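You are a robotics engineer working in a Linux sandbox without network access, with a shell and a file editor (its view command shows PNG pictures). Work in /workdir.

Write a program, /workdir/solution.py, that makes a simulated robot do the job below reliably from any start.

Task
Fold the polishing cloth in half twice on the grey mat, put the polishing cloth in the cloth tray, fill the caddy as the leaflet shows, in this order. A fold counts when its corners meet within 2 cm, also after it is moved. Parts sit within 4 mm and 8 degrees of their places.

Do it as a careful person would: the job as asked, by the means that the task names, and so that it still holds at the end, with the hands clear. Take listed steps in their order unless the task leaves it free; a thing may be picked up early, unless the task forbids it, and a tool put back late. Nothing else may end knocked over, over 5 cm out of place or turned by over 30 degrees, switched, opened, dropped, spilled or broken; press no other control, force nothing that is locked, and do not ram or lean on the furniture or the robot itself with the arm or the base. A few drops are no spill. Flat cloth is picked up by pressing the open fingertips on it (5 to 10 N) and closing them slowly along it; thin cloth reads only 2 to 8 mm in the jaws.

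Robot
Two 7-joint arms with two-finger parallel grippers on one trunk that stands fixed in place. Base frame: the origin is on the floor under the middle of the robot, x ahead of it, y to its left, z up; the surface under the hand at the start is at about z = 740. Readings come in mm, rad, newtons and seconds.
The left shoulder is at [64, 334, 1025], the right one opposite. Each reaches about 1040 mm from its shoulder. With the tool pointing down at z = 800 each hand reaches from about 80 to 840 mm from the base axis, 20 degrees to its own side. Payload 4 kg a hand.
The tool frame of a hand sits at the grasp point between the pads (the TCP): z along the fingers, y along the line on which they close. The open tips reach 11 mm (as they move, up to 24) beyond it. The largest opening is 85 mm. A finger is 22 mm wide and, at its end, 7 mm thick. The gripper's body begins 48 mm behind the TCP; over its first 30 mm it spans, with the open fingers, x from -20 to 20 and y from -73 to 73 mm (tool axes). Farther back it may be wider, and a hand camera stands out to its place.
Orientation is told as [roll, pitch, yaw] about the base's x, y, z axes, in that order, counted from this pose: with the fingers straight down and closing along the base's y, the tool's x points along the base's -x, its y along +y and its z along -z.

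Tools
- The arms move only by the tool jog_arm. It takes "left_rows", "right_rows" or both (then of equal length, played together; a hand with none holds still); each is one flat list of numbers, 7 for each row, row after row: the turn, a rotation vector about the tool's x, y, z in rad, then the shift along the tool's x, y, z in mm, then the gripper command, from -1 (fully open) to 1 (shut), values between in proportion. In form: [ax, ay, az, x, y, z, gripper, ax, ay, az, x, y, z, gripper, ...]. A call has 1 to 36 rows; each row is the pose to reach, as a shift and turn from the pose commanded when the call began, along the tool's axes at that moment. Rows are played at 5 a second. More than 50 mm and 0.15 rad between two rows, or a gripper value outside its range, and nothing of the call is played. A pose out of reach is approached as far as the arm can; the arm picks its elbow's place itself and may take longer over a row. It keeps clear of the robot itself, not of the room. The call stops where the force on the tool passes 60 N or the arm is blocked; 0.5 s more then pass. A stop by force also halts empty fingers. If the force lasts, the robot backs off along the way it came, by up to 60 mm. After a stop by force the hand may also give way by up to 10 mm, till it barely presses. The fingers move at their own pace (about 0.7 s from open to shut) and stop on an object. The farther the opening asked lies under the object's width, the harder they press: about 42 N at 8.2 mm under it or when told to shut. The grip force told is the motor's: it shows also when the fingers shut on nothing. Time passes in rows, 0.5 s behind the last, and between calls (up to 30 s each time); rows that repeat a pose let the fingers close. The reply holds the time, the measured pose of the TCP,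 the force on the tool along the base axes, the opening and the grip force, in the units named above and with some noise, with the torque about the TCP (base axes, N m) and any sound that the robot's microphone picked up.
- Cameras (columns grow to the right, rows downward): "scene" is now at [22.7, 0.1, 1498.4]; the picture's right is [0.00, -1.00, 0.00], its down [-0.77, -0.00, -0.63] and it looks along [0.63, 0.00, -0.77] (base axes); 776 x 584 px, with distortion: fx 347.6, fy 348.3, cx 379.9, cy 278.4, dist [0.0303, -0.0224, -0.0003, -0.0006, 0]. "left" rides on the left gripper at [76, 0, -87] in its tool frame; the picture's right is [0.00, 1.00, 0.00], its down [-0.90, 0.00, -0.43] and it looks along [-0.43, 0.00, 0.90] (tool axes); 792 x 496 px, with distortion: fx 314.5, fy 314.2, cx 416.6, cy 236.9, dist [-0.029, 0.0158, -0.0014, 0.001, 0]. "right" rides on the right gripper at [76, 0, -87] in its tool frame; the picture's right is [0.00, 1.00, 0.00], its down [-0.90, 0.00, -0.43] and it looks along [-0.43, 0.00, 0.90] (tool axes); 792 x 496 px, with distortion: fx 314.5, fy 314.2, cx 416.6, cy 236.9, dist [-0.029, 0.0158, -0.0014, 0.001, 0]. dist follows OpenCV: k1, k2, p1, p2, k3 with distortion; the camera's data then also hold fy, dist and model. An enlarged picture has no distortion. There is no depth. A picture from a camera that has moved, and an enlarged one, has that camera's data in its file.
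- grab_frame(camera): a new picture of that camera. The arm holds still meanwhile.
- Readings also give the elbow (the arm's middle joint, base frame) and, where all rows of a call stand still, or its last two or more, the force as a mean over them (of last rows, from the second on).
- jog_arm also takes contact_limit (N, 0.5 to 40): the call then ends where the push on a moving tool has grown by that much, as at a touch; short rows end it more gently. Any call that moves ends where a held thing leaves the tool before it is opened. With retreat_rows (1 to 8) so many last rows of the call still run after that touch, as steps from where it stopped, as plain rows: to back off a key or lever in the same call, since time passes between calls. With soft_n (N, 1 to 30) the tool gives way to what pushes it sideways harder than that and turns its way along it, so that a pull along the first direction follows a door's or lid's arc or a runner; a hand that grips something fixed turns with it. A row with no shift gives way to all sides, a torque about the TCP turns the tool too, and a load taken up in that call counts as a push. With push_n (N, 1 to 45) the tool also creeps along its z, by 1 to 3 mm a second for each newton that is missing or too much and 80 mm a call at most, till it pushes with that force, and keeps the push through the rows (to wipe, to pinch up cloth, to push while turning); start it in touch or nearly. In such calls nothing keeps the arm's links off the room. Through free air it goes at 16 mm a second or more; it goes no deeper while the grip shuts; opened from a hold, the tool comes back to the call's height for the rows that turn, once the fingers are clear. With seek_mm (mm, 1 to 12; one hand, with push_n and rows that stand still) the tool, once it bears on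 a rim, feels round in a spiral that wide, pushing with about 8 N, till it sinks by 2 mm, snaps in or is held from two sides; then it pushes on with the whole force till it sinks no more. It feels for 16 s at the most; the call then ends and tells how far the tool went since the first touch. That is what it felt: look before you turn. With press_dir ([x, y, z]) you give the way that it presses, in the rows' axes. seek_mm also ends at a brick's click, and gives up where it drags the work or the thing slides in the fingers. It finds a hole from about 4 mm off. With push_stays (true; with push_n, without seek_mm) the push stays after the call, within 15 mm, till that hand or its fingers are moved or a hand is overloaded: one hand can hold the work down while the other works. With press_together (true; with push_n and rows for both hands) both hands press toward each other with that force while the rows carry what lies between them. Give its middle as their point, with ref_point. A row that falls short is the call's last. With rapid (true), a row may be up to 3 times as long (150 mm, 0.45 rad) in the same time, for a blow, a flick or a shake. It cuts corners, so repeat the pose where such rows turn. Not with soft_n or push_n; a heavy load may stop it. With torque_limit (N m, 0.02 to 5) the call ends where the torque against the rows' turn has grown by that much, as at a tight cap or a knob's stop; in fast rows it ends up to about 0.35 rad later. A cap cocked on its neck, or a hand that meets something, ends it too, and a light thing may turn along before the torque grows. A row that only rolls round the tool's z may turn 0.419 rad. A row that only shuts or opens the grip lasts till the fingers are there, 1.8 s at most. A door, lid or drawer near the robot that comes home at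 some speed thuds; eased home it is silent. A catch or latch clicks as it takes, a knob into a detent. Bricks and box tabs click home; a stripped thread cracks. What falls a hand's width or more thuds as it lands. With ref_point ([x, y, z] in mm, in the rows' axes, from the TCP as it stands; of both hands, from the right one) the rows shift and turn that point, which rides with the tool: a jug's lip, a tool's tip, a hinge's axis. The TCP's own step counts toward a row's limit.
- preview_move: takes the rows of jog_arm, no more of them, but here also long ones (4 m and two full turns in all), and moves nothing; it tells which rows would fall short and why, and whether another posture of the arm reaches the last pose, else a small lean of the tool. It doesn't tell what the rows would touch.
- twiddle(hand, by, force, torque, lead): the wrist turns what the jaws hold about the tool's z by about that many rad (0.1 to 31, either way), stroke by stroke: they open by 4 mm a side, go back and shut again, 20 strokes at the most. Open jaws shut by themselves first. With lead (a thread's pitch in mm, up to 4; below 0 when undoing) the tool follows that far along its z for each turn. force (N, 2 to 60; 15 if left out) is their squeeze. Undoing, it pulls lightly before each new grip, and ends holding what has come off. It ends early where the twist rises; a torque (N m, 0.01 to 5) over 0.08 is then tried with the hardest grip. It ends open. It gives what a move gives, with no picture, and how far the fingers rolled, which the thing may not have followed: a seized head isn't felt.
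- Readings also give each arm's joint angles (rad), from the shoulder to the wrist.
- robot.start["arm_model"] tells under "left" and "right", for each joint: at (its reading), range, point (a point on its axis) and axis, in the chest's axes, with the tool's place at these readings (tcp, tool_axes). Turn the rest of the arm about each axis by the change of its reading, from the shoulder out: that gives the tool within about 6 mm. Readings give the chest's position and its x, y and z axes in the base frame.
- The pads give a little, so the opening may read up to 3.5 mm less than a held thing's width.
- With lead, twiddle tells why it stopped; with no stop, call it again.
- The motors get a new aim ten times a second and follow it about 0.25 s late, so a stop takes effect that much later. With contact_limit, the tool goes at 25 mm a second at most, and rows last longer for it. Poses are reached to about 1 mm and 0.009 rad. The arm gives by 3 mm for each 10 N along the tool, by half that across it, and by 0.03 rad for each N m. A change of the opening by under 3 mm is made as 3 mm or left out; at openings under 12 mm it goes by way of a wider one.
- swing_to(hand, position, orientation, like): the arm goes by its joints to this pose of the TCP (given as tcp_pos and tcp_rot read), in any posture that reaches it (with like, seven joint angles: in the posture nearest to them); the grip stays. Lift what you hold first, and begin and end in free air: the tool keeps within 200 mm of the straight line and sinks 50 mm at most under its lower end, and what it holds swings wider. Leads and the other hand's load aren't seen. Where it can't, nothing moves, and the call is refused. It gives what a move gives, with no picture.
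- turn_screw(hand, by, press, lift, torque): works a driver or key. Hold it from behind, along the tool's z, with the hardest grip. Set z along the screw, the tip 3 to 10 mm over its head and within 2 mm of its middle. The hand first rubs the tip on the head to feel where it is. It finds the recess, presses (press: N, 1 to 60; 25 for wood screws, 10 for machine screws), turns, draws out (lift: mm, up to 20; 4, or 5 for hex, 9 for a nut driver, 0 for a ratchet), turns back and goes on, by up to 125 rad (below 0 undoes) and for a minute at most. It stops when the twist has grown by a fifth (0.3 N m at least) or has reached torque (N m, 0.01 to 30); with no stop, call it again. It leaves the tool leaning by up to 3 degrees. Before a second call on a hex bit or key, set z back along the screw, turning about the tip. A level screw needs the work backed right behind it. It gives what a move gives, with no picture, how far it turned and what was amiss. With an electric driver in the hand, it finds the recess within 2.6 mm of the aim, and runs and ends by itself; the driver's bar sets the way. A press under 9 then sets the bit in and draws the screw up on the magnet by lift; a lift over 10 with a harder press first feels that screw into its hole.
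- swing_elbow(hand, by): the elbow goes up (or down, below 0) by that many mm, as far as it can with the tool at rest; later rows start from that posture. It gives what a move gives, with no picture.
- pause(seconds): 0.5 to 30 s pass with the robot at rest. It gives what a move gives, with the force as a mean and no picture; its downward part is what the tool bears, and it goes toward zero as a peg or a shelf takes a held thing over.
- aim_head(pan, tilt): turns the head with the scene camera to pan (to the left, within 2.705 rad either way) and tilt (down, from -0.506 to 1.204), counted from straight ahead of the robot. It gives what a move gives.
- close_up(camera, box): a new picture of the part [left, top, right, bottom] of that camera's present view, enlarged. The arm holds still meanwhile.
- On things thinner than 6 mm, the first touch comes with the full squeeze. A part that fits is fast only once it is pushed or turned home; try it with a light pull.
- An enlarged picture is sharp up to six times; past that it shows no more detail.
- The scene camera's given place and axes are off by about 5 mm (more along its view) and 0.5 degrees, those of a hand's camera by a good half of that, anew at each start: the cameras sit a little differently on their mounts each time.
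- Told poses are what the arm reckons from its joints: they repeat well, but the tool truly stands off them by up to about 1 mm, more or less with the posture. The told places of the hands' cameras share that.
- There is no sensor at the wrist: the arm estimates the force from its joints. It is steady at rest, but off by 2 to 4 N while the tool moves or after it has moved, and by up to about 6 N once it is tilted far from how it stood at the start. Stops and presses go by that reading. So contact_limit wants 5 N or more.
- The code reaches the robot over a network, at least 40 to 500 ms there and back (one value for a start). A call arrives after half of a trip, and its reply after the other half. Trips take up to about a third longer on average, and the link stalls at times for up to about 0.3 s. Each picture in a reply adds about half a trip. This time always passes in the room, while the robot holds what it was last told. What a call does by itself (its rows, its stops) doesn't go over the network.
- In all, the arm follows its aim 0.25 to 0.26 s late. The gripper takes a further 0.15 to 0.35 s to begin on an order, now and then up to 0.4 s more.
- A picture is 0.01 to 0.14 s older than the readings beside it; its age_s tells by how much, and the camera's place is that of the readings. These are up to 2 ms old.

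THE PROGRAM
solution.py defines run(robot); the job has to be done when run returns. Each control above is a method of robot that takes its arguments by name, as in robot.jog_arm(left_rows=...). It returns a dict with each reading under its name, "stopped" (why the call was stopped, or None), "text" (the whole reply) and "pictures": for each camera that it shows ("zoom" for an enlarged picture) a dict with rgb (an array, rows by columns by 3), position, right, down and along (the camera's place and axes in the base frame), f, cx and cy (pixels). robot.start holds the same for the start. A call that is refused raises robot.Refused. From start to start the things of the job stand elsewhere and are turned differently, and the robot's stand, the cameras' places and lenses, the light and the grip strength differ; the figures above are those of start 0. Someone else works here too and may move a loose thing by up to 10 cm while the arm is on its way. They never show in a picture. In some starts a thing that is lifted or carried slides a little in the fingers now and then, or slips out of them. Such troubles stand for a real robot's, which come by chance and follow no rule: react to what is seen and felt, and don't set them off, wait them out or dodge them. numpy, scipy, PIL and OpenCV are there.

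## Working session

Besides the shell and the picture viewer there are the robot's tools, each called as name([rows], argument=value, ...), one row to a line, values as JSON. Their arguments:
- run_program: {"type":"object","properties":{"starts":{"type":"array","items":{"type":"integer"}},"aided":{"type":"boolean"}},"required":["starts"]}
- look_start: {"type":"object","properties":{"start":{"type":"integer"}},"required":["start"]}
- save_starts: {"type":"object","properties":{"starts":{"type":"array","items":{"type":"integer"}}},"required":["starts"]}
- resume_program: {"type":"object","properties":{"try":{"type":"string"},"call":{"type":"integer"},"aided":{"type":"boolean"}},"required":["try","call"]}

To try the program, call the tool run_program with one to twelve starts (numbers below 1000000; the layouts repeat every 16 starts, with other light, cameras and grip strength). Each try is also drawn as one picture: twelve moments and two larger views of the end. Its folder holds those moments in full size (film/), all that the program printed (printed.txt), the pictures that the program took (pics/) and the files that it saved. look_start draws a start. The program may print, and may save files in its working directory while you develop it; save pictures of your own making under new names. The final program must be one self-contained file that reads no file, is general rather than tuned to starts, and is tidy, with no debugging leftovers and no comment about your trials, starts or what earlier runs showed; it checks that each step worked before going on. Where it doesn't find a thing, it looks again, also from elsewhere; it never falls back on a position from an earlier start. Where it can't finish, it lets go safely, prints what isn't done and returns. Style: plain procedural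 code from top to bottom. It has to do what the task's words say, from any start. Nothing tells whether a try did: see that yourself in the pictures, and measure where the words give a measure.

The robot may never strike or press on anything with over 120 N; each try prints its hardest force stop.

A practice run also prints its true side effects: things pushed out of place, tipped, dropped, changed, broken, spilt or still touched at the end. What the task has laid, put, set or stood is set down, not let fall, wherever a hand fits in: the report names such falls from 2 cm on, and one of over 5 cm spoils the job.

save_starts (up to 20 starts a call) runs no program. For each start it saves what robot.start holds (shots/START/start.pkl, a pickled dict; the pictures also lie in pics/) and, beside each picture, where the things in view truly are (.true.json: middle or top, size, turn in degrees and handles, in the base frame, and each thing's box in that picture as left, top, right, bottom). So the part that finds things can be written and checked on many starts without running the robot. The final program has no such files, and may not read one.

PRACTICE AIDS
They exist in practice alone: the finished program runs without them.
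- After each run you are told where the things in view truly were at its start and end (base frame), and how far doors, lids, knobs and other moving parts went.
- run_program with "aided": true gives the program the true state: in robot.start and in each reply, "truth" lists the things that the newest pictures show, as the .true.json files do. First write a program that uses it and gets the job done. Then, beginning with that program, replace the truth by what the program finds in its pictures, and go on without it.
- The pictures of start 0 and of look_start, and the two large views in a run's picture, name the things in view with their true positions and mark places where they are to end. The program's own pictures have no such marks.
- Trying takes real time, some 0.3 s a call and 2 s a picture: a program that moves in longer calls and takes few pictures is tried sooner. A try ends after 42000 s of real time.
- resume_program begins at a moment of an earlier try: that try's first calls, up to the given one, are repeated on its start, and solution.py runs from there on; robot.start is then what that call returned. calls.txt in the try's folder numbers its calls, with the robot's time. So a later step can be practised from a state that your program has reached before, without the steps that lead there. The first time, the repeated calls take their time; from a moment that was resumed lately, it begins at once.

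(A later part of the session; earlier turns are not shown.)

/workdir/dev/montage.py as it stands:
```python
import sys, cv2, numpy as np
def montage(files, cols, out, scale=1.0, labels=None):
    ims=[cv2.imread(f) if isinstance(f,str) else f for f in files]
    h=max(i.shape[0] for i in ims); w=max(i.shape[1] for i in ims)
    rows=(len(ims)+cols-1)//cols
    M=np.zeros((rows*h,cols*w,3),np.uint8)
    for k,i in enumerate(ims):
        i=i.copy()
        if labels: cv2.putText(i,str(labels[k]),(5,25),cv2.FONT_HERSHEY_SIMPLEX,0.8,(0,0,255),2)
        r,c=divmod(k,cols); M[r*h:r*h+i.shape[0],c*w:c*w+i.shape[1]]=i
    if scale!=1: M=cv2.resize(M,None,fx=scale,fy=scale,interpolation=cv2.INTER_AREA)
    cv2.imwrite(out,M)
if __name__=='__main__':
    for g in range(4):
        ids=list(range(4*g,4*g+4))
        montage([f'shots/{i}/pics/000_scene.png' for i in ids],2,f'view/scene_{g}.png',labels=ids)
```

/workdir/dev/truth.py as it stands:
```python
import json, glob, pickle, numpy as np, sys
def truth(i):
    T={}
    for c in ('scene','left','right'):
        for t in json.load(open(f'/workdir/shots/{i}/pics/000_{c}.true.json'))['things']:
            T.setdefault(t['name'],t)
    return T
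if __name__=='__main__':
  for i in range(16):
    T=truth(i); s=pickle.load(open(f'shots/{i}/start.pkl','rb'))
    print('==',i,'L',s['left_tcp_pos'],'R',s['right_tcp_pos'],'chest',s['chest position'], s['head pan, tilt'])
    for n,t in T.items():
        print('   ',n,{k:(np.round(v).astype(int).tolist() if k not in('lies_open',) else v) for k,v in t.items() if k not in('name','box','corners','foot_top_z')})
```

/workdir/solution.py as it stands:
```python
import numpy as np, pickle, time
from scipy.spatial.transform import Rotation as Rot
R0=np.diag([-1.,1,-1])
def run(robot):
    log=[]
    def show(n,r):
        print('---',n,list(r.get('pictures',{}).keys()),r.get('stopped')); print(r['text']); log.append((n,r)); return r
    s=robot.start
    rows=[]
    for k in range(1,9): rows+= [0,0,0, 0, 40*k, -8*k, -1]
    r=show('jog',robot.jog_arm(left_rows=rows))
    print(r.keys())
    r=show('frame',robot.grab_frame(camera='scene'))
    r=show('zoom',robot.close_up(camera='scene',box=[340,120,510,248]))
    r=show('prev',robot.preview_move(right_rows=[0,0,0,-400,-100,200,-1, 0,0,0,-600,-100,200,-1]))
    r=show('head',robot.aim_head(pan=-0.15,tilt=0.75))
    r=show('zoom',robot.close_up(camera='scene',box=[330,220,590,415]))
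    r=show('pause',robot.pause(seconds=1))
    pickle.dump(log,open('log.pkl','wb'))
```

View /workdir/runs/002_start0/pics/003_zoom.png

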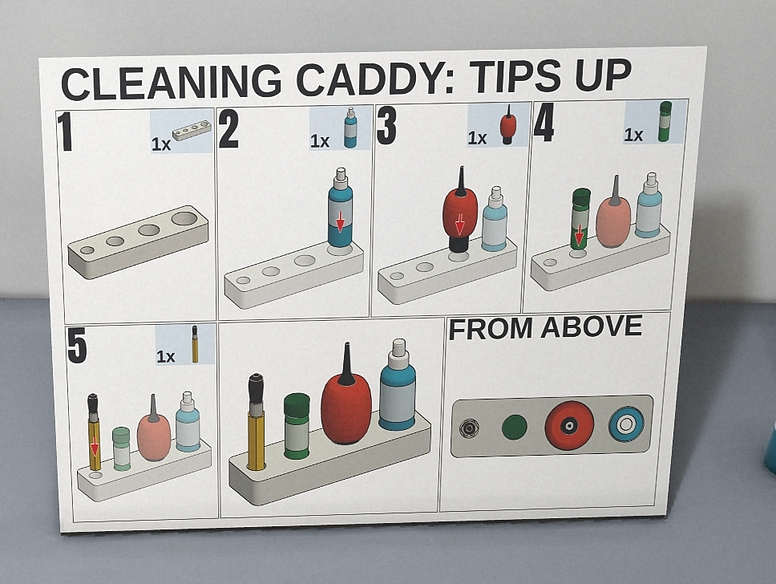

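View /workdir/runs/002_start0/pics/006_zoom.png

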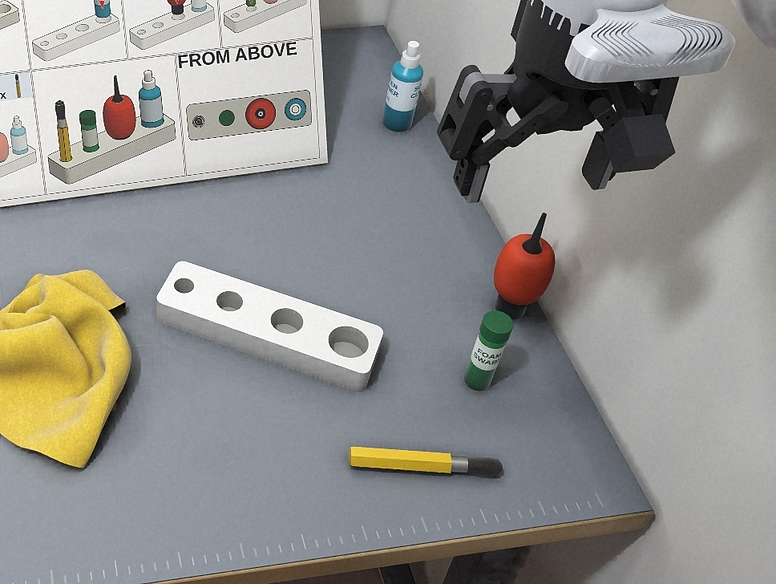

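View /workdir/runs/002_start0/film.png

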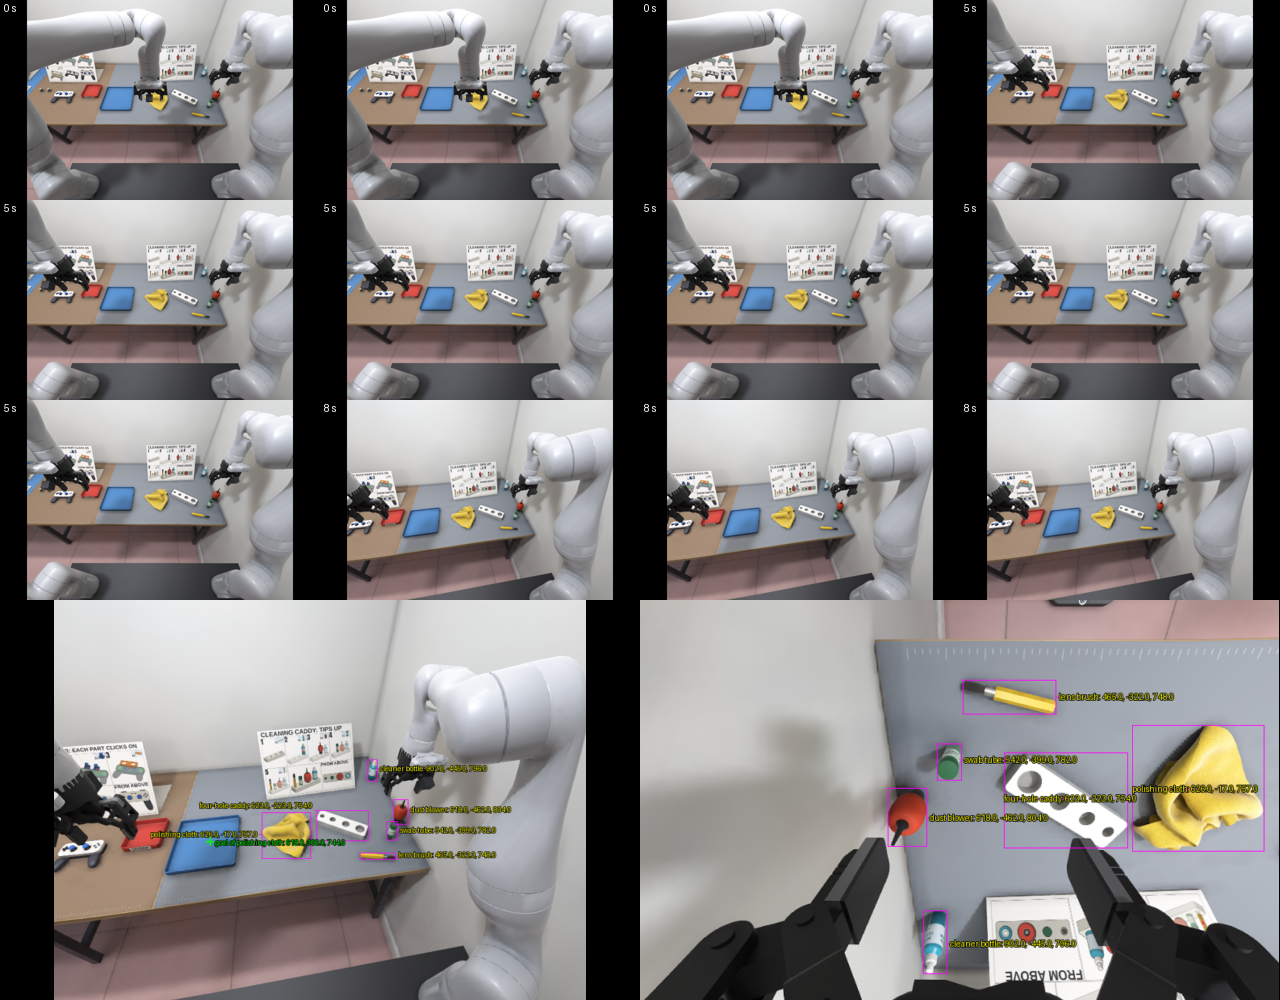

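```bash
cd /workdir
cat > dev/cam.py <<'EOF'
import numpy as np, cv2
def project(p,X):
    X=np.asarray(X,float); d=X-p['position']
    z=d@p['along']; x=d@p['right']/z; y=d@p['down']/z
    if 'dist' in p:
        k1,k2,p1,p2,k3=p['dist']; r2=x*x+y*y; g=1+k1*r2+k2*r2*r2+k3*r2**3
        x,y=x*g+2*p1*x*y+p2*(r2+2*x*x), y*g+p1*(r2+2*y*y)+2*p2*x*y
    return np.stack([p['f']*x+p['cx'],p.get('fy',p['f'])*y+p['cy']],-1)
def ortho(p,c,half,z,res=1.0):
    n=int(2*half/res); t=half-(np.arange(n)+.5)*res
    X=np.stack(list(np.meshgrid(c[0]+t,c[1]+t,indexing='ij'))+[np.full((n,n),z)],-1)
    uv=project(p,X).astype(np.float32)
    return cv2.remap(p['rgb'],uv[...,0],uv[...,1],cv2.INTER_CUBIC)
EOF
cat > dev/v1.py <<'EOF'
import sys; sys.path.insert(0,'dev')
from cam import *; from truth import truth; from montage import montage; import pickle
ims=[]
for i in range(16):
    s=pickle.load(open(f'shots/{i}/start.pkl','rb')); T=truth(i)['polishing cloth']; c=T['centre']
    best=None
    for cam in ('left','scene','right'):
        im=ortho(s['pictures'][cam],c,160,745,1.0)
        h=cv2.cvtColor(im,cv2.COLOR_RGB2HSV); dark=(h[40:-40,40:-40,2]<50).sum()+ (3000 if cam=='scene' else 0)+(5000 if cam=='right' else 0)
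        if best is None or dark<best[0]: best=(dark,im)
    im=best[1][...,::-1].copy()
    for k,q in enumerate(T['own_corners']):
        u=(int(160-(q[1]-c[1])),int(160-(q[0]-c[0]))); cv2.circle(im,u,3,(255,0,0),-1); cv2.putText(im,str(k),u,0,.6,(0,0,255),2)
    ims.append(im)
montage(ims,4,'view/a.png',labels=list(range(16)))
EOF
python3 dev/v1.py
```

```text
(no output)
```

View /workdir/view/a.png

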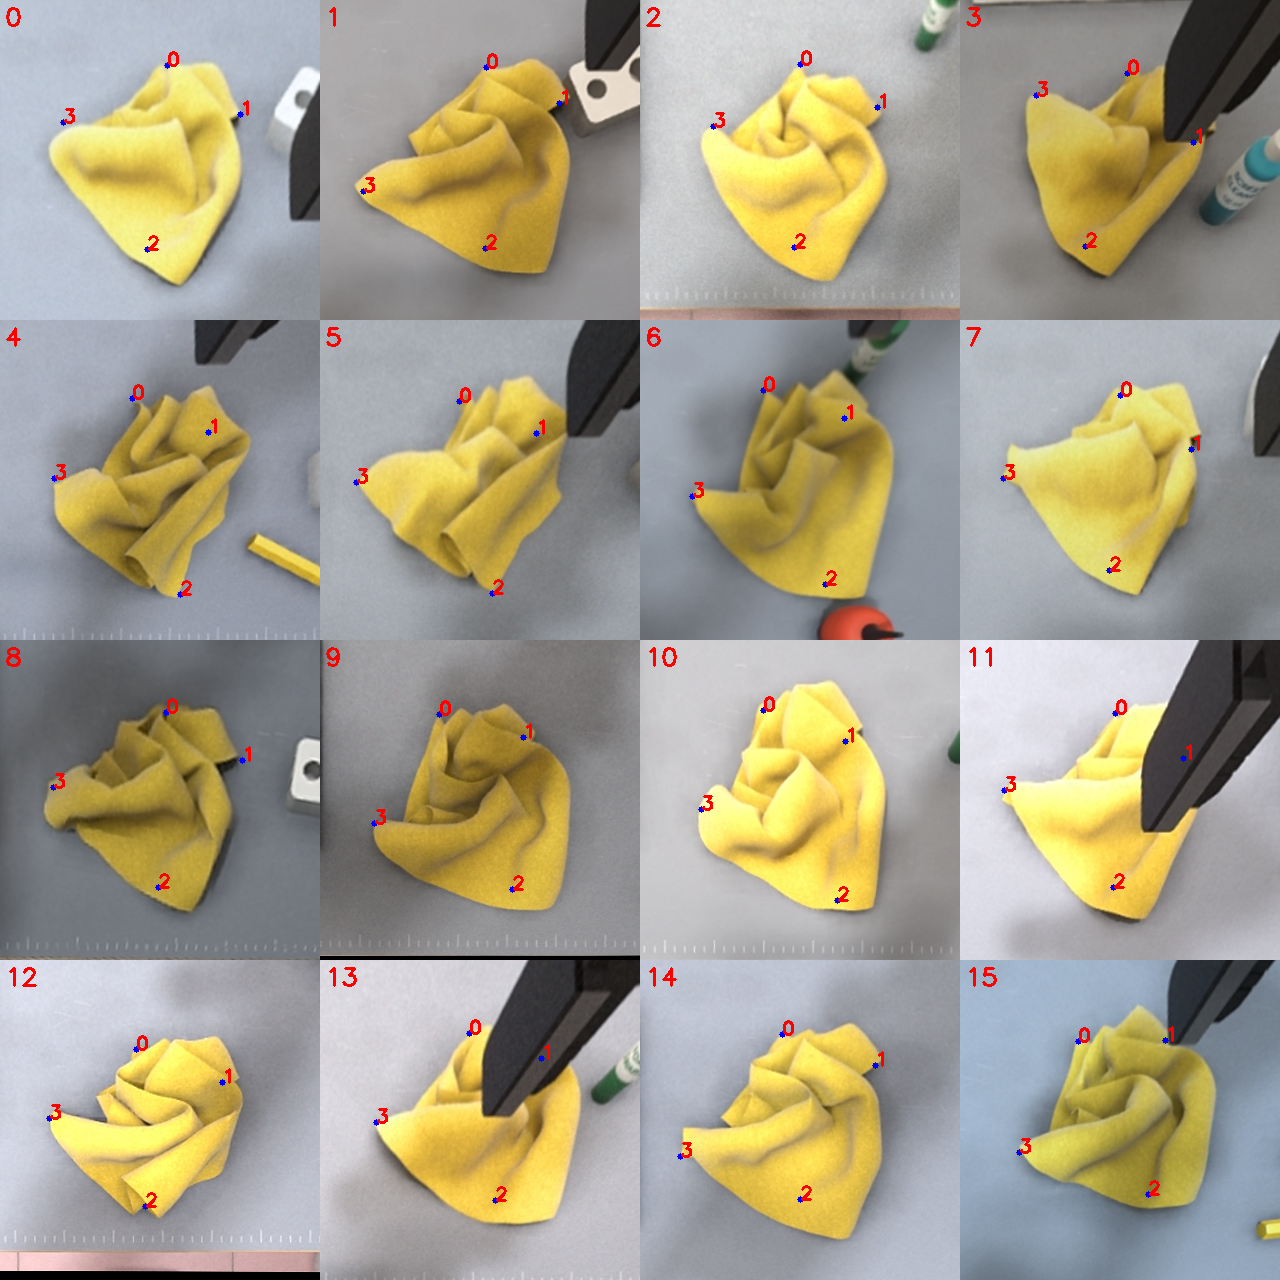

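```bash
cd /workdir && cat > dev/xbase.py <<'EOF'
import numpy as np, pickle, time, cv2
from scipy.spatial.transform import Rotation as Rot
DOWN=np.diag([-1.,1,-1])
HANDS=('left','right')
S={}
def V(*a): return np.array(a,float)
def unit(v): v=np.asarray(v,float); return v/np.linalg.norm(v)
def spin(axis,a): return Rot.from_rotvec(unit(axis)*a).as_matrix()
def down(yaw=0): return spin([0,0,1],yaw)@DOWN
def frame(z,x):
    z=unit(z); x=unit(np.asarray(x,float)-z*np.dot(x,z)); return np.column_stack([x,np.cross(z,x),z])
def pose(h):
    r=S['now']; return np.array(r[h+'_tcp_pos']),Rot.from_euler('xyz',r[h+'_tcp_rot']).as_matrix()@DOWN
def begin(robot):
    S['robot']=robot; S['log']=[]; S['n']=0
    S['now']=robot.start if 'left_tcp_pos' in robot.start else robot.pause(seconds=0.5)
    S['aim']={h:pose(h) for h in HANDS}
    S['gap']={h:(85. if S['now'][h+'_gripper_width']>80 else (0. if S['now'][h+'_finger_force']>10 else S['now'][h+'_gripper_width'])) for h in HANDS}
def brief(tag,hs=HANDS):
    r=S['now']; t=f"[{r['clock']:.1f}] {tag}"
    for h in hs:
        t+=f" | {h[0]} p{r[h+'_tcp_pos']} F{r[h+'_wrist_force']} w{r[h+'_gripper_width']} g{r[h+'_finger_force']} e{np.round(r[h+'_elbow']).astype(int).tolist()}"
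    if r['stopped']: t+=' STOP '+r['stopped']
    keys=('clock','left_','right_','chest','head','left joints','right joints')
    ex=[l for l in r['text'].split('\n') if not l.startswith(keys)]
    print(t,ex or '')
def move(left=None,right=None,step=40,turn=0.14,hold=0,**opt):
    ways={h:w for h,w in (('left',left),('right',right)) if w is not None}
    ways={h:(w if isinstance(w,list) else [w]) for h,w in ways.items()}
    rows={h:[] for h in ways}; last={h:(*S['aim'][h],S['gap'][h]) for h in ways}
    for k in range(len(next(iter(ways.values())))):
        n=1; to={}
        for h in ways:
            w=tuple(ways[h][k])+(None,None); p0,R0,g0=last[h]
            to[h]=(p0 if w[0] is None else np.array(w[0],float),R0 if w[1] is None else w[1],g0 if w[2] is None else w[2])
            n=max(n,int(np.ceil(np.linalg.norm(to[h][0]-p0)/step)),int(np.ceil(Rot.from_matrix(R0.T@to[h][1]).magnitude()/turn)))
        for h in ways:
            p0,R0,g0=last[h]; p,R,g=to[h]; rv=Rot.from_matrix(R0.T@R).as_rotvec()
            rows[h]+=[(p0+(p-p0)*i/n,R0@Rot.from_rotvec(rv*i/n).as_matrix(),g) for i in range(1,n+1)]
            last[h]=to[h]
    for h in ways: rows[h]+=[rows[h][-1]]*hold
    N=len(next(iter(rows.values())))
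    for a in range(0,N,36):
        args={}
        for h in ways:
            p0,R0=S['aim'][h]; flat=[]
            for p,R,g in rows[h][a:a+36]:
                flat+=[*Rot.from_matrix(R0.T@R).as_rotvec(),*(R0.T@(p-p0)),1-2*g/85]
            args[h+'_rows']=[float(x) for x in flat]
        S['now']=r=S['robot'].jog_arm(**args,**opt)
        for h in ways:
            p,R,g=rows[h][a:a+36][-1]; S['gap'][h]=g
            off=np.linalg.norm(pose(h)[0]-p)
            S['aim'][h]=pose(h) if (r['stopped'] or off>4 or 'push_n' in opt) else (p,R)
        brief('move',ways)
        if r['stopped']: return False
    return True
def swing(h,p,R,like=None):
    kw={} if like is None else {'like':[float(x) for x in like]}
    S['now']=S['robot'].swing_to(hand=h,position=[float(x) for x in p],orientation=[float(x) for x in Rot.from_matrix(R@DOWN.T).as_euler('xyz')],**kw)
    S['aim'][h]=(np.array(p,float),R); brief('swing',[h])
def wait(t):
    S['now']=S['robot'].pause(seconds=t)
def project(p,X):
    X=np.asarray(X,float); d=X-p['position']
    z=d@p['along']; x=d@p['right']/z; y=d@p['down']/z
    if 'dist' in p:
        k1,k2,p1,p2,k3=p['dist']; r2=x*x+y*y; g=1+k1*r2+k2*r2*r2+k3*r2**3
        x,y=x*g+2*p1*x*y+p2*(r2+2*x*x), y*g+p1*(r2+2*y*y)+2*p2*x*y
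    return np.stack([p['f']*x+p['cx'],p.get('fy',p['f'])*y+p['cy']],-1)
def cloth_truth(r):
    for t in r.get('truth',[]):
        if t['name']=='polishing cloth': return t
def snap(cam,tag=''):
    r=S['robot'].grab_frame(camera=cam); p=r['pictures'][cam]
    S['log'].append((tag,p,r.get('truth'),{h:pose(h) for h in HANDS})); S['pic_'+cam]=p; S['truth']=cloth_truth(r) or S.get('truth')
    return p
def zoom(c,half,tag='',cam='scene'):
    p=S.get('pic_'+cam) or S['robot'].start['pictures'][cam]
    u=project(p,c); s=half*p['f']/np.dot(np.array(c)-p['position'],p['along'])
    H,W=p['rgb'].shape[:2]; sx=s*W/H
    u=np.clip(u,[sx,s],[W-sx,H-s])
    r=S['robot'].close_up(camera=cam,box=[int(u[0]-sx),int(u[1]-s),int(u[0]+sx),int(u[1]+s)]); q=r['pictures']['zoom']
    S['log'].append((tag,q,r.get('truth'),{h:pose(h) for h in HANDS})); S['truth']=t=cloth_truth(r) or S.get('truth')
    if t: print('   ',tag,'corners',np.array(t['own_corners']).astype(int).tolist(),t['lies_open'],t['top_z'])
    return q
def finish():
    pickle.dump(S['log'],open('log.pkl','wb'))
EOF
cat > dev/x.sh <<'EOF'
#!/bin/bash
# usage: dev/x.sh expfile  -> solution.py = xbase + expfile
cat /workdir/dev/xbase.py "$@" > /workdir/solution.py; python3 -m py_compile /workdir/solution.py && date
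EOF
chmod +x dev/x.sh
cat > dev/showlog.py <<'EOF'
import sys,glob,pickle,numpy as np,cv2
sys.path.insert(0,'/workdir/dev')
from cam import project; from montage import montage
d=sorted(glob.glob(f'/workdir/runs/{sys.argv[1]}*'))[-1]
L=pickle.load(open(d+'/log.pkl','rb'))
cols=int(sys.argv[2]) if len(sys.argv)>2 else 3; sc=float(sys.argv[3]) if len(sys.argv)>3 else .55
sel=eval(sys.argv[4]) if len(sys.argv)>4 else range(len(L))
ims=[];lab=[]
for i in sel:
    tag,p,T=L[i][:3]; im=p['rgb'][...,::-1].copy()
    for t in T or []:
        if t['name']=='polishing cloth':
            for k,u in enumerate(project(p,t['own_corners']).astype(int)):
                cv2.circle(im,tuple(u.tolist()),4,(255,0,0),-1); cv2.putText(im,str(k),tuple(u.tolist()),0,.8,(0,0,255),2)
    ims.append(im); lab.append(f'{i} {tag}')
montage(ims,cols,'/workdir/view/a.png',sc,lab); print(d,len(L))
EOF
cat > dev/e1.py <<'EOF'
def run(robot):
    begin(robot)
    move(right=([500,-330,1100],))
    move(left=([530,-25,850],down(0),50))
    move(left=([530,-25,790],))
    snap('left','above')
    move(left=([530,-25,745],),contact_limit=6)
    move(left=[(None,None,g) for g in (50,50,50,44,38,32,26,20,14,8,0,0,0)],push_n=7)
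    snap('left','pinched')
    zoom([580,0,760],150,'pinched')
    p=pose('left')[0]
    move(left=(p+[0,0,100],),step=20)
    zoom([580,0,800],200,'lift1')
    move(left=([560,0,1220],),step=30)
    wait(1)
    zoom([560,0,1000],260,'hang')
    for a in (0.8,1.6):
        move(left=(None,down(-a)))
        zoom([560,0,1000],260,'hang')
    finish()
EOF
dev/x.sh dev/e1.py
```

```text
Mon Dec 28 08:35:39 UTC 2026
```

run_program(starts=[0], aided=true)

```text
start 0: the program ran to its end; ended at 22 s after 17 calls; force stops 0; side effects: cl cloth is still touched; picture: runs/003_start0/film.png
truly, at the start (base frame, mm): polishing cloth middle [626.0, -17.0, 757.0], its own corners [[721.0, -24.0, 747.0], [672.0, -97.0, 741.0], [537.0, -4.0, 741.0], [664.0, 80.0, 741.0]], 26% lying open; grey mat top [748.0, -35.0, 740.0], turned -90.0 degrees; tray top [618.0, 300.0, 744.0], turned -90.0 degrees; four-hole caddy middle [623.0, -223.0, 754.0], turned 147.0 degrees; cleaner bottle middle [902.0, -445.0, 796.0], turned 73.0 degrees; dust blower middle [618.0, -462.0, 804.0], turned 132.0 degrees; swab tube middle [542.0, -399.0, 782.0], turned 159.0 degrees; lens brush middle [465.0, -322.0, 748.0], turned 77.0 degrees
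truly, at the end (base frame, mm): polishing cloth middle [577.0, -26.0, 988.0], its own corners [[634.0, -26.0, 812.0], [531.0, -50.0, 857.0], [555.0, -9.0, 1111.0], [587.0, -19.0, 957.0]], 11% lying open; grey mat top [748.0, -35.0, 740.0], turned -90.0 degrees; tray top [618.0, 300.0, 744.0], turned -90.0 degrees; four-hole caddy middle [623.0, -223.0, 754.0], turned 147.0 degrees; cleaner bottle middle [902.0, -445.0, 796.0], turned 73.0 degrees; dust blower middle [618.0, -462.0, 804.0], turned 132.0 degrees; swab tube middle [542.0, -399.0, 782.0], turned 159.0 degrees; lens brush middle [465.0, -322.0, 748.0], turned 77.0 degrees
[1.4] move | r p[499.7, -329.7, 1099.9] F[-0.9, -1.5, 0.2] w85.2 g0.0 e[195, -247, 1415] 
[4.1] move | l p[530.0, -25.0, 851.0] F[-0.2, -0.6, -0.1] w50.4 g0.0 e[318, 154, 1307] 
[5.1] move | l p[529.4, -25.5, 791.2] F[-1.4, -0.6, 0.8] w50.4 g0.0 e[336, 143, 1282] 
[7.4] move | l p[529.6, -26.1, 762.6] F[-1.3, 0.4, 2.8] w50.4 g0.1 e[343, 134, 1267] STOP stopped in row 2 (left hand): the force on the tool changed by as much as was asked; the commanded pose now lies on the row's line, as far along as the tool got ["stopped in row 2 (left hand): the force on the tool changed by as much as was asked; the commanded pose now lies on the row's line, as far along as the tool got"]
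[11.2] move | l p[530.6, -26.9, 765.9] F[-2.1, -1.6, 6.5] w3.6 g31.1 e[342, 135, 1269] 
    pinched corners [[721, -24, 747], [673, -97, 741], [538, -27, 741], [650, 87, 741]] 0.24 799.0
[13.8] move | l p[531.1, -25.0, 860.1] F[1.5, -0.1, 0.2] w3.6 g30.6 e[318, 158, 1310] 
    lift1 corners [[721, -24, 747], [676, -98, 741], [538, -25, 835], [591, 97, 741]] 0.22 858.0
[16.8] move | l p[551.9, -4.5, 1139.2] F[-0.5, -0.1, 0.2] w3.6 g31.4 e[326, 160, 1304] ['left hand out of reach, approached as far as the arm can: row 11 (row 11: joint 6 at its end (1 is at the shoulder); short by 25.0 mm and 0.0 rad)']
    hang corners [[632, 30, 815], [568, -52, 860], [559, -4, 1114], [587, 6, 960]] 0.11 1138.0
[20.9] move | l p[551.0, -3.8, 1138.3] F[0.4, 0.2, 0.0] w3.1 g30.0 e[349, 187, 1295] ['left hand out of reach, approached as far as the arm can: row 6 (row 6: joint 6, 7 at its end (1 is at the shoulder); short by 2.0 mm and 0.14 rad)']
    hang corners [[633, -20, 812], [532, -49, 859], [557, -9, 1112], [588, -16, 958]] 0.11 1136.0
[22.1] move | l p[549.3, -3.0, 1136.9] F[1.0, 0.9, 0.0] w3.1 g29.5 e[359, 204, 1293] ['left hand out of reach, approached as far as the arm can: row 1 (row 1: joint 6, 7 at its end (1 is at the shoulder); short by 2.0 mm and 0.07 rad)']
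    hang corners [[632, -27, 812], [530, -51, 857], [555, -8, 1111], [587, -19, 957]] 0.12 1135.0
```

```bash
cd /workdir && python3 dev/showlog.py 0 3 .55
```

```text
/workdir/runs/003_start0 7
```

View /workdir/view/a.png

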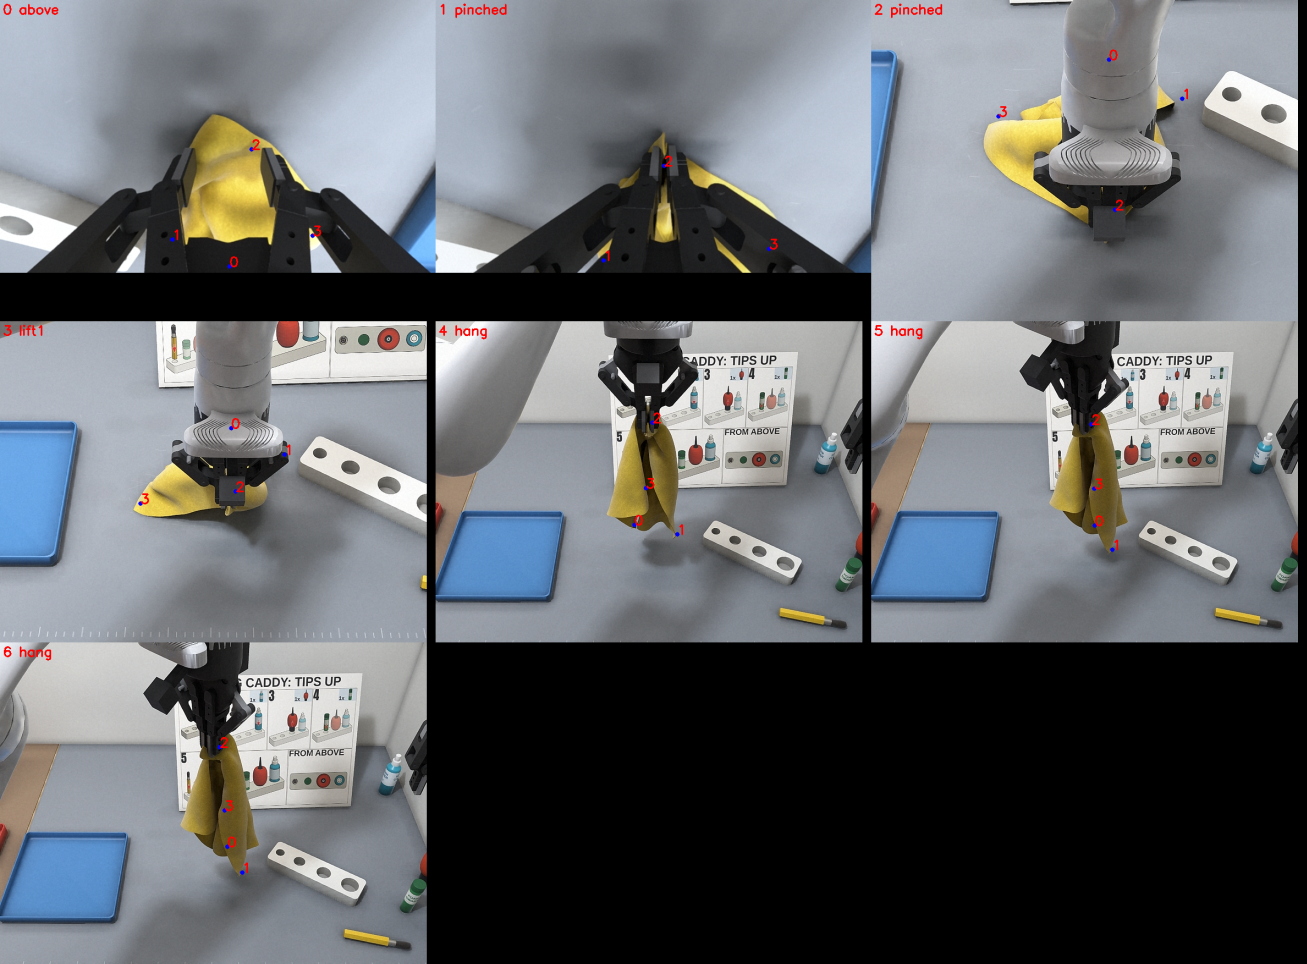

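```bash
cd /workdir && which gcc cc g++ clang tcc rustc go 2>/dev/null; python3 -m pip list 2>/dev/null | head -40
cat > dev/kin.py <<'EOF'
import numpy as np
from scipy.spatial.transform import Rotation as Rot
def rotm(a,t):
    x,y,z=a; c,s=np.cos(t),np.sin(t); C=1-c
    return np.array([[c+x*x*C,x*y*C-z*s,x*z*C+y*s],[y*x*C+z*s,c+y*y*C,y*z*C-x*s],[z*x*C-y*s,z*y*C+x*s,c+z*z*C]])
def load(start):
    M={}
    for h,m in start['arm_model'].items():
        ax=np.array(m['axis']); ax/=np.linalg.norm(ax,axis=1)[:,None]
        M[h]=dict(at=np.array(m['at']),axis=ax,point=np.array(m['point'])+start['chest position'],tcp=np.array(m['tcp'])+start['chest position'],R=Rot.from_matrix(np.array(m['tool_axes']).T).as_matrix(),range=np.array(m['range']))
    return M
def fk(m,q):
    R=np.eye(3); t=np.zeros(3); P=[];A=[]
    for a,p,d in zip(m['axis'],m['point'],q-m['at']):
        P.append(R@p+t); A.append(R@a); Q=rotm(a,d); t=t+R@(p-Q@p); R=R@Q
    return R@m['tcp']+t,R@m['R'],np.array(P),np.array(A)
EOF
python3 - <<'EOF'
import sys; sys.path.insert(0,'/workdir/dev')
from kin import *; import pickle
np.set_printoptions(precision=3,suppress=True,linewidth=160)
for i in (0,4,8):
    s=pickle.load(open(f'/workdir/shots/{i}/start.pkl','rb')); M=load(s)
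    for h in M:
        p,R,P,A=fk(M[h],np.zeros(7)); print(i,h,M[h]['at'],p,R.ravel()); 
        if i==0: print(np.hstack([P,A]))
for i in range(16):
    s=pickle.load(open(f'/workdir/shots/{i}/start.pkl','rb')); print(i,s['left_joint angles'],s['left_elbow'],s['right_joint angles'],s['right_elbow'])
EOF
```

```text
0 left [ 0.71   0.321 -0.084  1.434  0.027  1.388  2.347] [  60.117  328.731 2069.387] [-1. -0. -0.  0. -1.  0. -0.  0.  1.]
[[  60.1    330.     896.4      0.       0.      -1.   ]
 [  60.081  335.391 1024.8     -0.       1.       0.   ]
 [  60.069  341.73  1235.163    0.       0.       1.   ]
 [  60.095  335.389 1445.571    0.       1.      -0.   ]
 [  60.108  329.02  1653.95    -0.       0.       1.   ]
 [  60.111  328.859 1759.887    0.       1.      -0.   ]
 [  60.077  328.675 1927.287   -0.       0.       1.   ]]
0 right [ 0.509  0.449  0.894  1.504 -0.354  1.356 -2.727] [  60.198 -328.571 2069.567] [-1.  0.  0. -0. -1. -0.  0. -0.  1.]
[[  60.1   -330.     896.4      0.       0.       1.   ]
 [  60.079 -335.371 1024.8      0.       1.       0.   ]
 [  60.106 -341.734 1235.188    0.       0.      -1.   ]
 [  60.059 -335.398 1445.601    0.       1.      -0.   ]
 [  60.073 -329.012 1654.063   -0.      -0.      -1.   ]
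 [  60.134 -328.874 1760.067   -0.       1.       0.   ]
 [  60.198 -328.642 1927.467   -0.       0.      -1.   ]]
4 left [ 0.686  0.818  0.066  0.53  -0.049  1.795  2.49 ] [  60.051  328.628 2069.481] [-1.  0.  0. -0. -1. -0.  0. -0.  1.]
4 right [ 0.364  0.474  1.033  1.313 -0.403  1.57  -2.526] [  60.256 -328.521 2069.443] [-1.  0.  0. -0. -1.  0.  0.  0.  1.]
8 left [ 0.611  0.796 -0.124  0.527  0.091  1.821  2.466] [  59.97   328.633 2069.386] [-1. -0. -0.  0. -1. -0. -0. -0.  1.]
8 right [-1.768 -0.536 -1.065  1.937 -0.465  1.494 -2.334] [  59.964 -328.558 2069.49 ] [-1. -0.  0.  0. -1.  0.  0.  0.  1.]
0 [0.71, 0.321, -0.084, 1.433, 0.026, 1.388, 2.347] [164.1, 248.1, 1423.9] [0.51, 0.449, 0.894, 1.504, -0.354, 1.356, -2.728] [227.0, -246.1, 1402.0]
1 [0.648, 0.297, -0.127, 1.506, 0.037, 1.342, 2.363] [161.0, 261.0, 1427.0] [0.723, 0.606, 1.367, 1.648, -0.604, 1.393, -2.417] [250.1, -176.0, 1367.1]
2 [0.883, 0.337, 0.14, 1.426, -0.047, 1.381, 2.4] [153.0, 224.9, 1422.0] [0.583, 0.49, 1.108, 1.4, -0.433, 1.517, -2.642] [234.1, -226.0, 1393.4]
3 [0.269, 0.384, -0.405, 1.382, 0.15, 1.407, 2.47] [211.0, 294.0, 1415.7] [-0.492, 0.305, -0.799, 1.496, 0.22, 1.431, 2.826] [164.0, -394.0, 1427.2]
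4 [0.686, 0.819, 0.066, 0.531, -0.049, 1.794, 2.489] [300.9, 138.9, 1312.1] [0.365, 0.475, 1.033, 1.312, -0.403, 1.569, -2.525] [247.1, -267.9, 1397.0]
5 [0.283, 0.389, -0.4, 1.365, 0.15, 1.415, 2.464] [212.1, 292.2, 1415.2] [0.761, 0.583, 1.401, 1.676, -0.585, 1.389, -2.416] [239.1, -174.0, 1372.9]
6 [0.321, 0.387, -0.368, 1.292, 0.138, 1.489, 2.47] [211.1, 286.1, 1415.0] [0.953, 0.291, 1.227, 1.539, -0.276, 1.501, -2.864] [141.0, -232.0, 1426.0]
7 [0.838, 0.351, 0.082, 1.532, -0.03, 1.257, 2.391] [161.1, 226.0, 1419.9] [0.476, 0.325, 0.991, 1.484, -0.272, 1.477, -2.625] [187.9, -272.7, 1422.1]
8 [0.611, 0.796, -0.124, 0.527, 0.091, 1.82, 2.466] [309.0, 161.9, 1320.1] [-1.768, -0.536, -1.065, 1.937, -0.464, 1.494, -2.334] [95.2, -112.9, 1384.0]
9 [0.271, 0.429, -0.449, 1.41, 0.187, 1.344, 2.414] [228.0, 289.8, 1409.1] [0.675, 0.571, 1.442, 1.58, -0.569, 1.494, -2.351] [247.9, -192.8, 1375.0]
10 [0.738, 0.363, -0.077, 1.484, 0.028, 1.295, 2.325] [173.9, 234.0, 1418.0] [0.649, 0.628, 1.319, 1.587, -0.614, 1.41, -2.416] [267.0, -186.0, 1362.1]
11 [0.766, 0.379, -0.07, 1.408, 0.026, 1.356, 2.304] [176.0, 226.0, 1415.9] [0.447, 0.202, 0.869, 1.539, -0.155, 1.471, -2.716] [144.2, -297.8, 1436.1]
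12 [0.49, 0.663, -0.166, 0.84, 0.101, 1.644, 2.529] [289.9, 212.9, 1357.0] [0.513, 0.485, 1.115, 1.499, -0.438, 1.428, -2.524] [240.0, -239.1, 1394.0]
13 [0.78, 0.419, -0.063, 1.492, 0.024, 1.23, 2.292] [185.0, 214.0, 1408.9] [0.117, 0.216, 0.74, 1.51, -0.147, 1.471, -2.517] [155.1, -326.1, 1435.0]
14 [0.607, 0.742, -0.042, 0.693, 0.028, 1.707, 2.506] [296.1, 172.0, 1334.9] [0.803, 0.478, 1.471, 1.847, -0.497, 1.281, -2.334] [206.1, -195.1, 1396.1]
15 [0.59, 0.485, -0.066, 1.396, 0.031, 1.262, 2.484] [226.0, 226.0, 1397.1] [0.487, 0.459, 0.915, 1.639, -0.38, 1.234, -2.634] [232.1, -248.1, 1400.1]
```

```bash
cd /workdir && cat >> dev/xbase.py <<'EOF'
SIGN={'left':V(-1,1,1,1,1,1,1),'right':V(1,1,-1,1,-1,1,-1)}
SHOULDER={'left':V(60,332,1025),'right':V(60,-332,1025)}
LIMIT=V(3.054,2.199,3.054,2.53,3.054,2.042,3.054)
UPPER,FORE,PALM=421.,314.5,309.5
def wrap(a): return (a+np.pi)%(2*np.pi)-np.pi
def postures(h,p,R,n=72):
    """all postures (q, elbow) that reach a pose"""
    w=np.asarray(p,float)-PALM*R[:,2]; s=SHOULDER[h]; d=np.linalg.norm(w-s)
    if not 235<d<UPPER+FORE-3: return np.zeros((0,7)),np.zeros((0,3))
    u=(w-s)/d; a=(UPPER**2-FORE**2+d*d)/(2*d); r=np.sqrt(UPPER**2-a*a)
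    e1=unit(V(-1e-3,0,1)-u*np.dot(u,V(-1e-3,0,1))); e2=np.cross(u,e1); t=np.linspace(-np.pi,np.pi,n,endpoint=False)
    E=s+a*u+r*(np.cos(t)[:,None]*e1+np.sin(t)[:,None]*e2)
    z3=(E-s)/UPPER; z4=(w-E)/FORE; y=np.cross(z3,z4); y/=np.linalg.norm(y,axis=1)[:,None]
    R3=np.stack([np.cross(y,z3),y,z3],-1); R4=np.stack([np.cross(y,z4),y,z4],-1)
    def zyz(M): return np.stack([np.arctan2(M[:,1,2],M[:,0,2]),np.arccos(np.clip(M[:,2,2],-1,1)),np.arctan2(M[:,2,1],-M[:,2,0])],-1)
    A=zyz(R3); B=zyz(R4.transpose(0,2,1)@R@np.diag([-1.,-1,1])); q4=np.arccos(np.sum(z3*z4,1))[:,None]
    flip=lambda X: wrap(X*[1,-1,1]+[np.pi,0,np.pi])
    Q=np.vstack([np.hstack([a_,q4,b_]) for a_ in (A,flip(A)) for b_ in (B,flip(B))])*SIGN[h]
    return Q,np.tile(E,(4,1))
def best_posture(h,p,R,ey=None):
    Q,E=postures(h,p,R)
    if not len(Q): return None
    m=(LIMIT-abs(Q)).min(1); q0=np.array(S['now'][h+'_joint angles'])
    ey=ey if ey is not None else (330 if h=='left' else -300)
    c=-3*np.minimum(m,.5)+abs(E[:,1]-ey)/200+(1450-E[:,2])/200+.1*abs(Q-q0).sum(1)+100*(m<0.03)
    return Q[np.argmin(c)]
def go(h,p,R,ey=None):
    q=best_posture(h,p,R,ey); swing(h,p,R,q); print('     q',np.round(q,2),S['now'][h+'_joint angles'])
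def outward(d):
    return frame([0,0,-1],[d[0],d[1],0])
def pinch(h,gap=40,n=7,dz=745,steps=6):
    p=S['aim'][h][0]
    move(**{h:([p[0],p[1],dz],)},contact_limit=6)
    move(**{h:[(None,None,g) for g in [gap]*2+list(np.linspace(gap,0,steps+1)[1:])+[0,0]]},push_n=n)
EOF
sed -i "s/t=f\"\[{r\['clock'\]:.1f}\] {tag}\"/t=f\"[{r['clock']:.1f} {time.time()-S['t0']:.0f}] {tag}\"/; s/S\['robot'\]=robot; S\['log'\]=\[\]/S['t0']=time.time(); S['robot']=robot; S['log']=[]/; s/t+=' STOP '+r\['stopped'\]/t+=' STOP '+r['stopped'][:70]/; s/if not l.startswith(keys)\]/if not l.startswith(keys+('stopped',))]/" dev/xbase.py
cat > dev/e2.py <<'EOF'
def run(robot):
    begin(robot)
    T=cloth_truth(robot.start); c=np.array(T['centre']); K=np.array(T['own_corners'])
    mat=[t for t in robot.start['truth'] if t['name']=='grey mat'][0]['top']
    for h,k in (('left',3),('right',2)):
        d=unit((K[k]-c)*[1,1,0]); p=K[k]-18*d; R=outward(d)
        if h=='right': R=outward(-d) if abs(best_posture(h,V(p[0],p[1],900),R)[6])>2.7 and 0 else R
        go(h,V(p[0],p[1],900),R)
        move(**{h:(V(p[0],p[1],775),None,36)})
        pinch(h,36)
        snap(h,'pinched')
    yc=mat[1]+55; x0=mat[0]-345+50
    pl,pr=pose('left')[0],pose('right')[0]
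    RL,RR=outward([1,1]),outward([1,-1])
    move(left=(pl+[0,0,200],),right=(pr+[0,0,200],),step=30)
    zoom([600,yc,900],250,'lift')
    move(left=(V(x0+60,yc+125,1090),RL),right=(V(x0+60,yc-125,1090),RR),step=30)
    zoom([x0+60,yc,950],250,'hang')
    move(left=(V(x0,yc+138,1080),),right=(V(x0,yc-138,1080),),step=20,hold=3)
    zoom([x0,yc,950],250,'hang')
    w=[(x0+10,1045),(x0+70,985),(x0+200,870),(x0+300,790),(x0+330,770)]
    move(left=[(V(x,yc+138,z),) for x,z in w],right=[(V(x,yc-138,z),) for x,z in w],step=30)
    zoom([x0+170,yc,750],220,'laid')
    move(left=(None,None,40),right=(None,None,40),hold=3)
    move(left=(V(x0+330,yc+200,900),),right=(V(x0+330,yc-200,900),))
    zoom([x0+170,yc,750],220,'free')
    finish()
EOF
dev/x.sh dev/e2.py; python3 - <<'EOF'
import pickle,numpy as np
exec(open('/workdir/dev/xbase.py').read())
for i in (0,4,8):
    s=pickle.load(open(f'/workdir/shots/{i}/start.pkl','rb')); S['now']=s
    for h in HANDS:
        Q,E=postures(h,*pose(h),360); k=np.argmin(abs(Q-s[h+'_joint angles']).sum(1)); print(np.round(Q[k],2),s[h+'_joint angles'],E[k].round(),s[h+'_elbow'])
EOF
```

```text
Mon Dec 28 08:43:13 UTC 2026
[ 0.72  0.32 -0.09  1.43  0.03  1.39  2.34] [0.71, 0.321, -0.084, 1.433, 0.026, 1.388, 2.347] [ 160.  245. 1424.] [164.1, 248.1, 1423.9]
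[ 0.49  0.47  0.88  1.48 -0.37  1.35 -2.73] [0.51, 0.449, 0.894, 1.504, -0.354, 1.356, -2.728] [ 228. -241. 1400.] [227.0, -246.1, 1402.0]
[ 0.69  0.82  0.06  0.52 -0.05  1.8   2.48] [0.686, 0.819, 0.066, 0.531, -0.049, 1.794, 2.489] [ 298.  135. 1311.] [300.9, 138.9, 1312.1]
[ 0.35  0.5   1.03  1.29 -0.43  1.57 -2.52] [0.365, 0.475, 1.033, 1.312, -0.403, 1.569, -2.525] [ 250. -262. 1394.] [247.1, -267.9, 1397.0]
[ 0.62  0.8  -0.12  0.52  0.09  1.83  2.46] [0.611, 0.796, -0.124, 0.527, 0.091, 1.82, 2.466] [ 306.  158. 1319.] [309.0, 161.9, 1320.1]
[-1.74 -0.57 -1.05  1.96 -0.49  1.5  -2.33] [-1.768, -0.536, -1.065, 1.937, -0.464, 1.494, -2.334] [  99. -108. 1380.] [95.2, -112.9, 1384.0]
```

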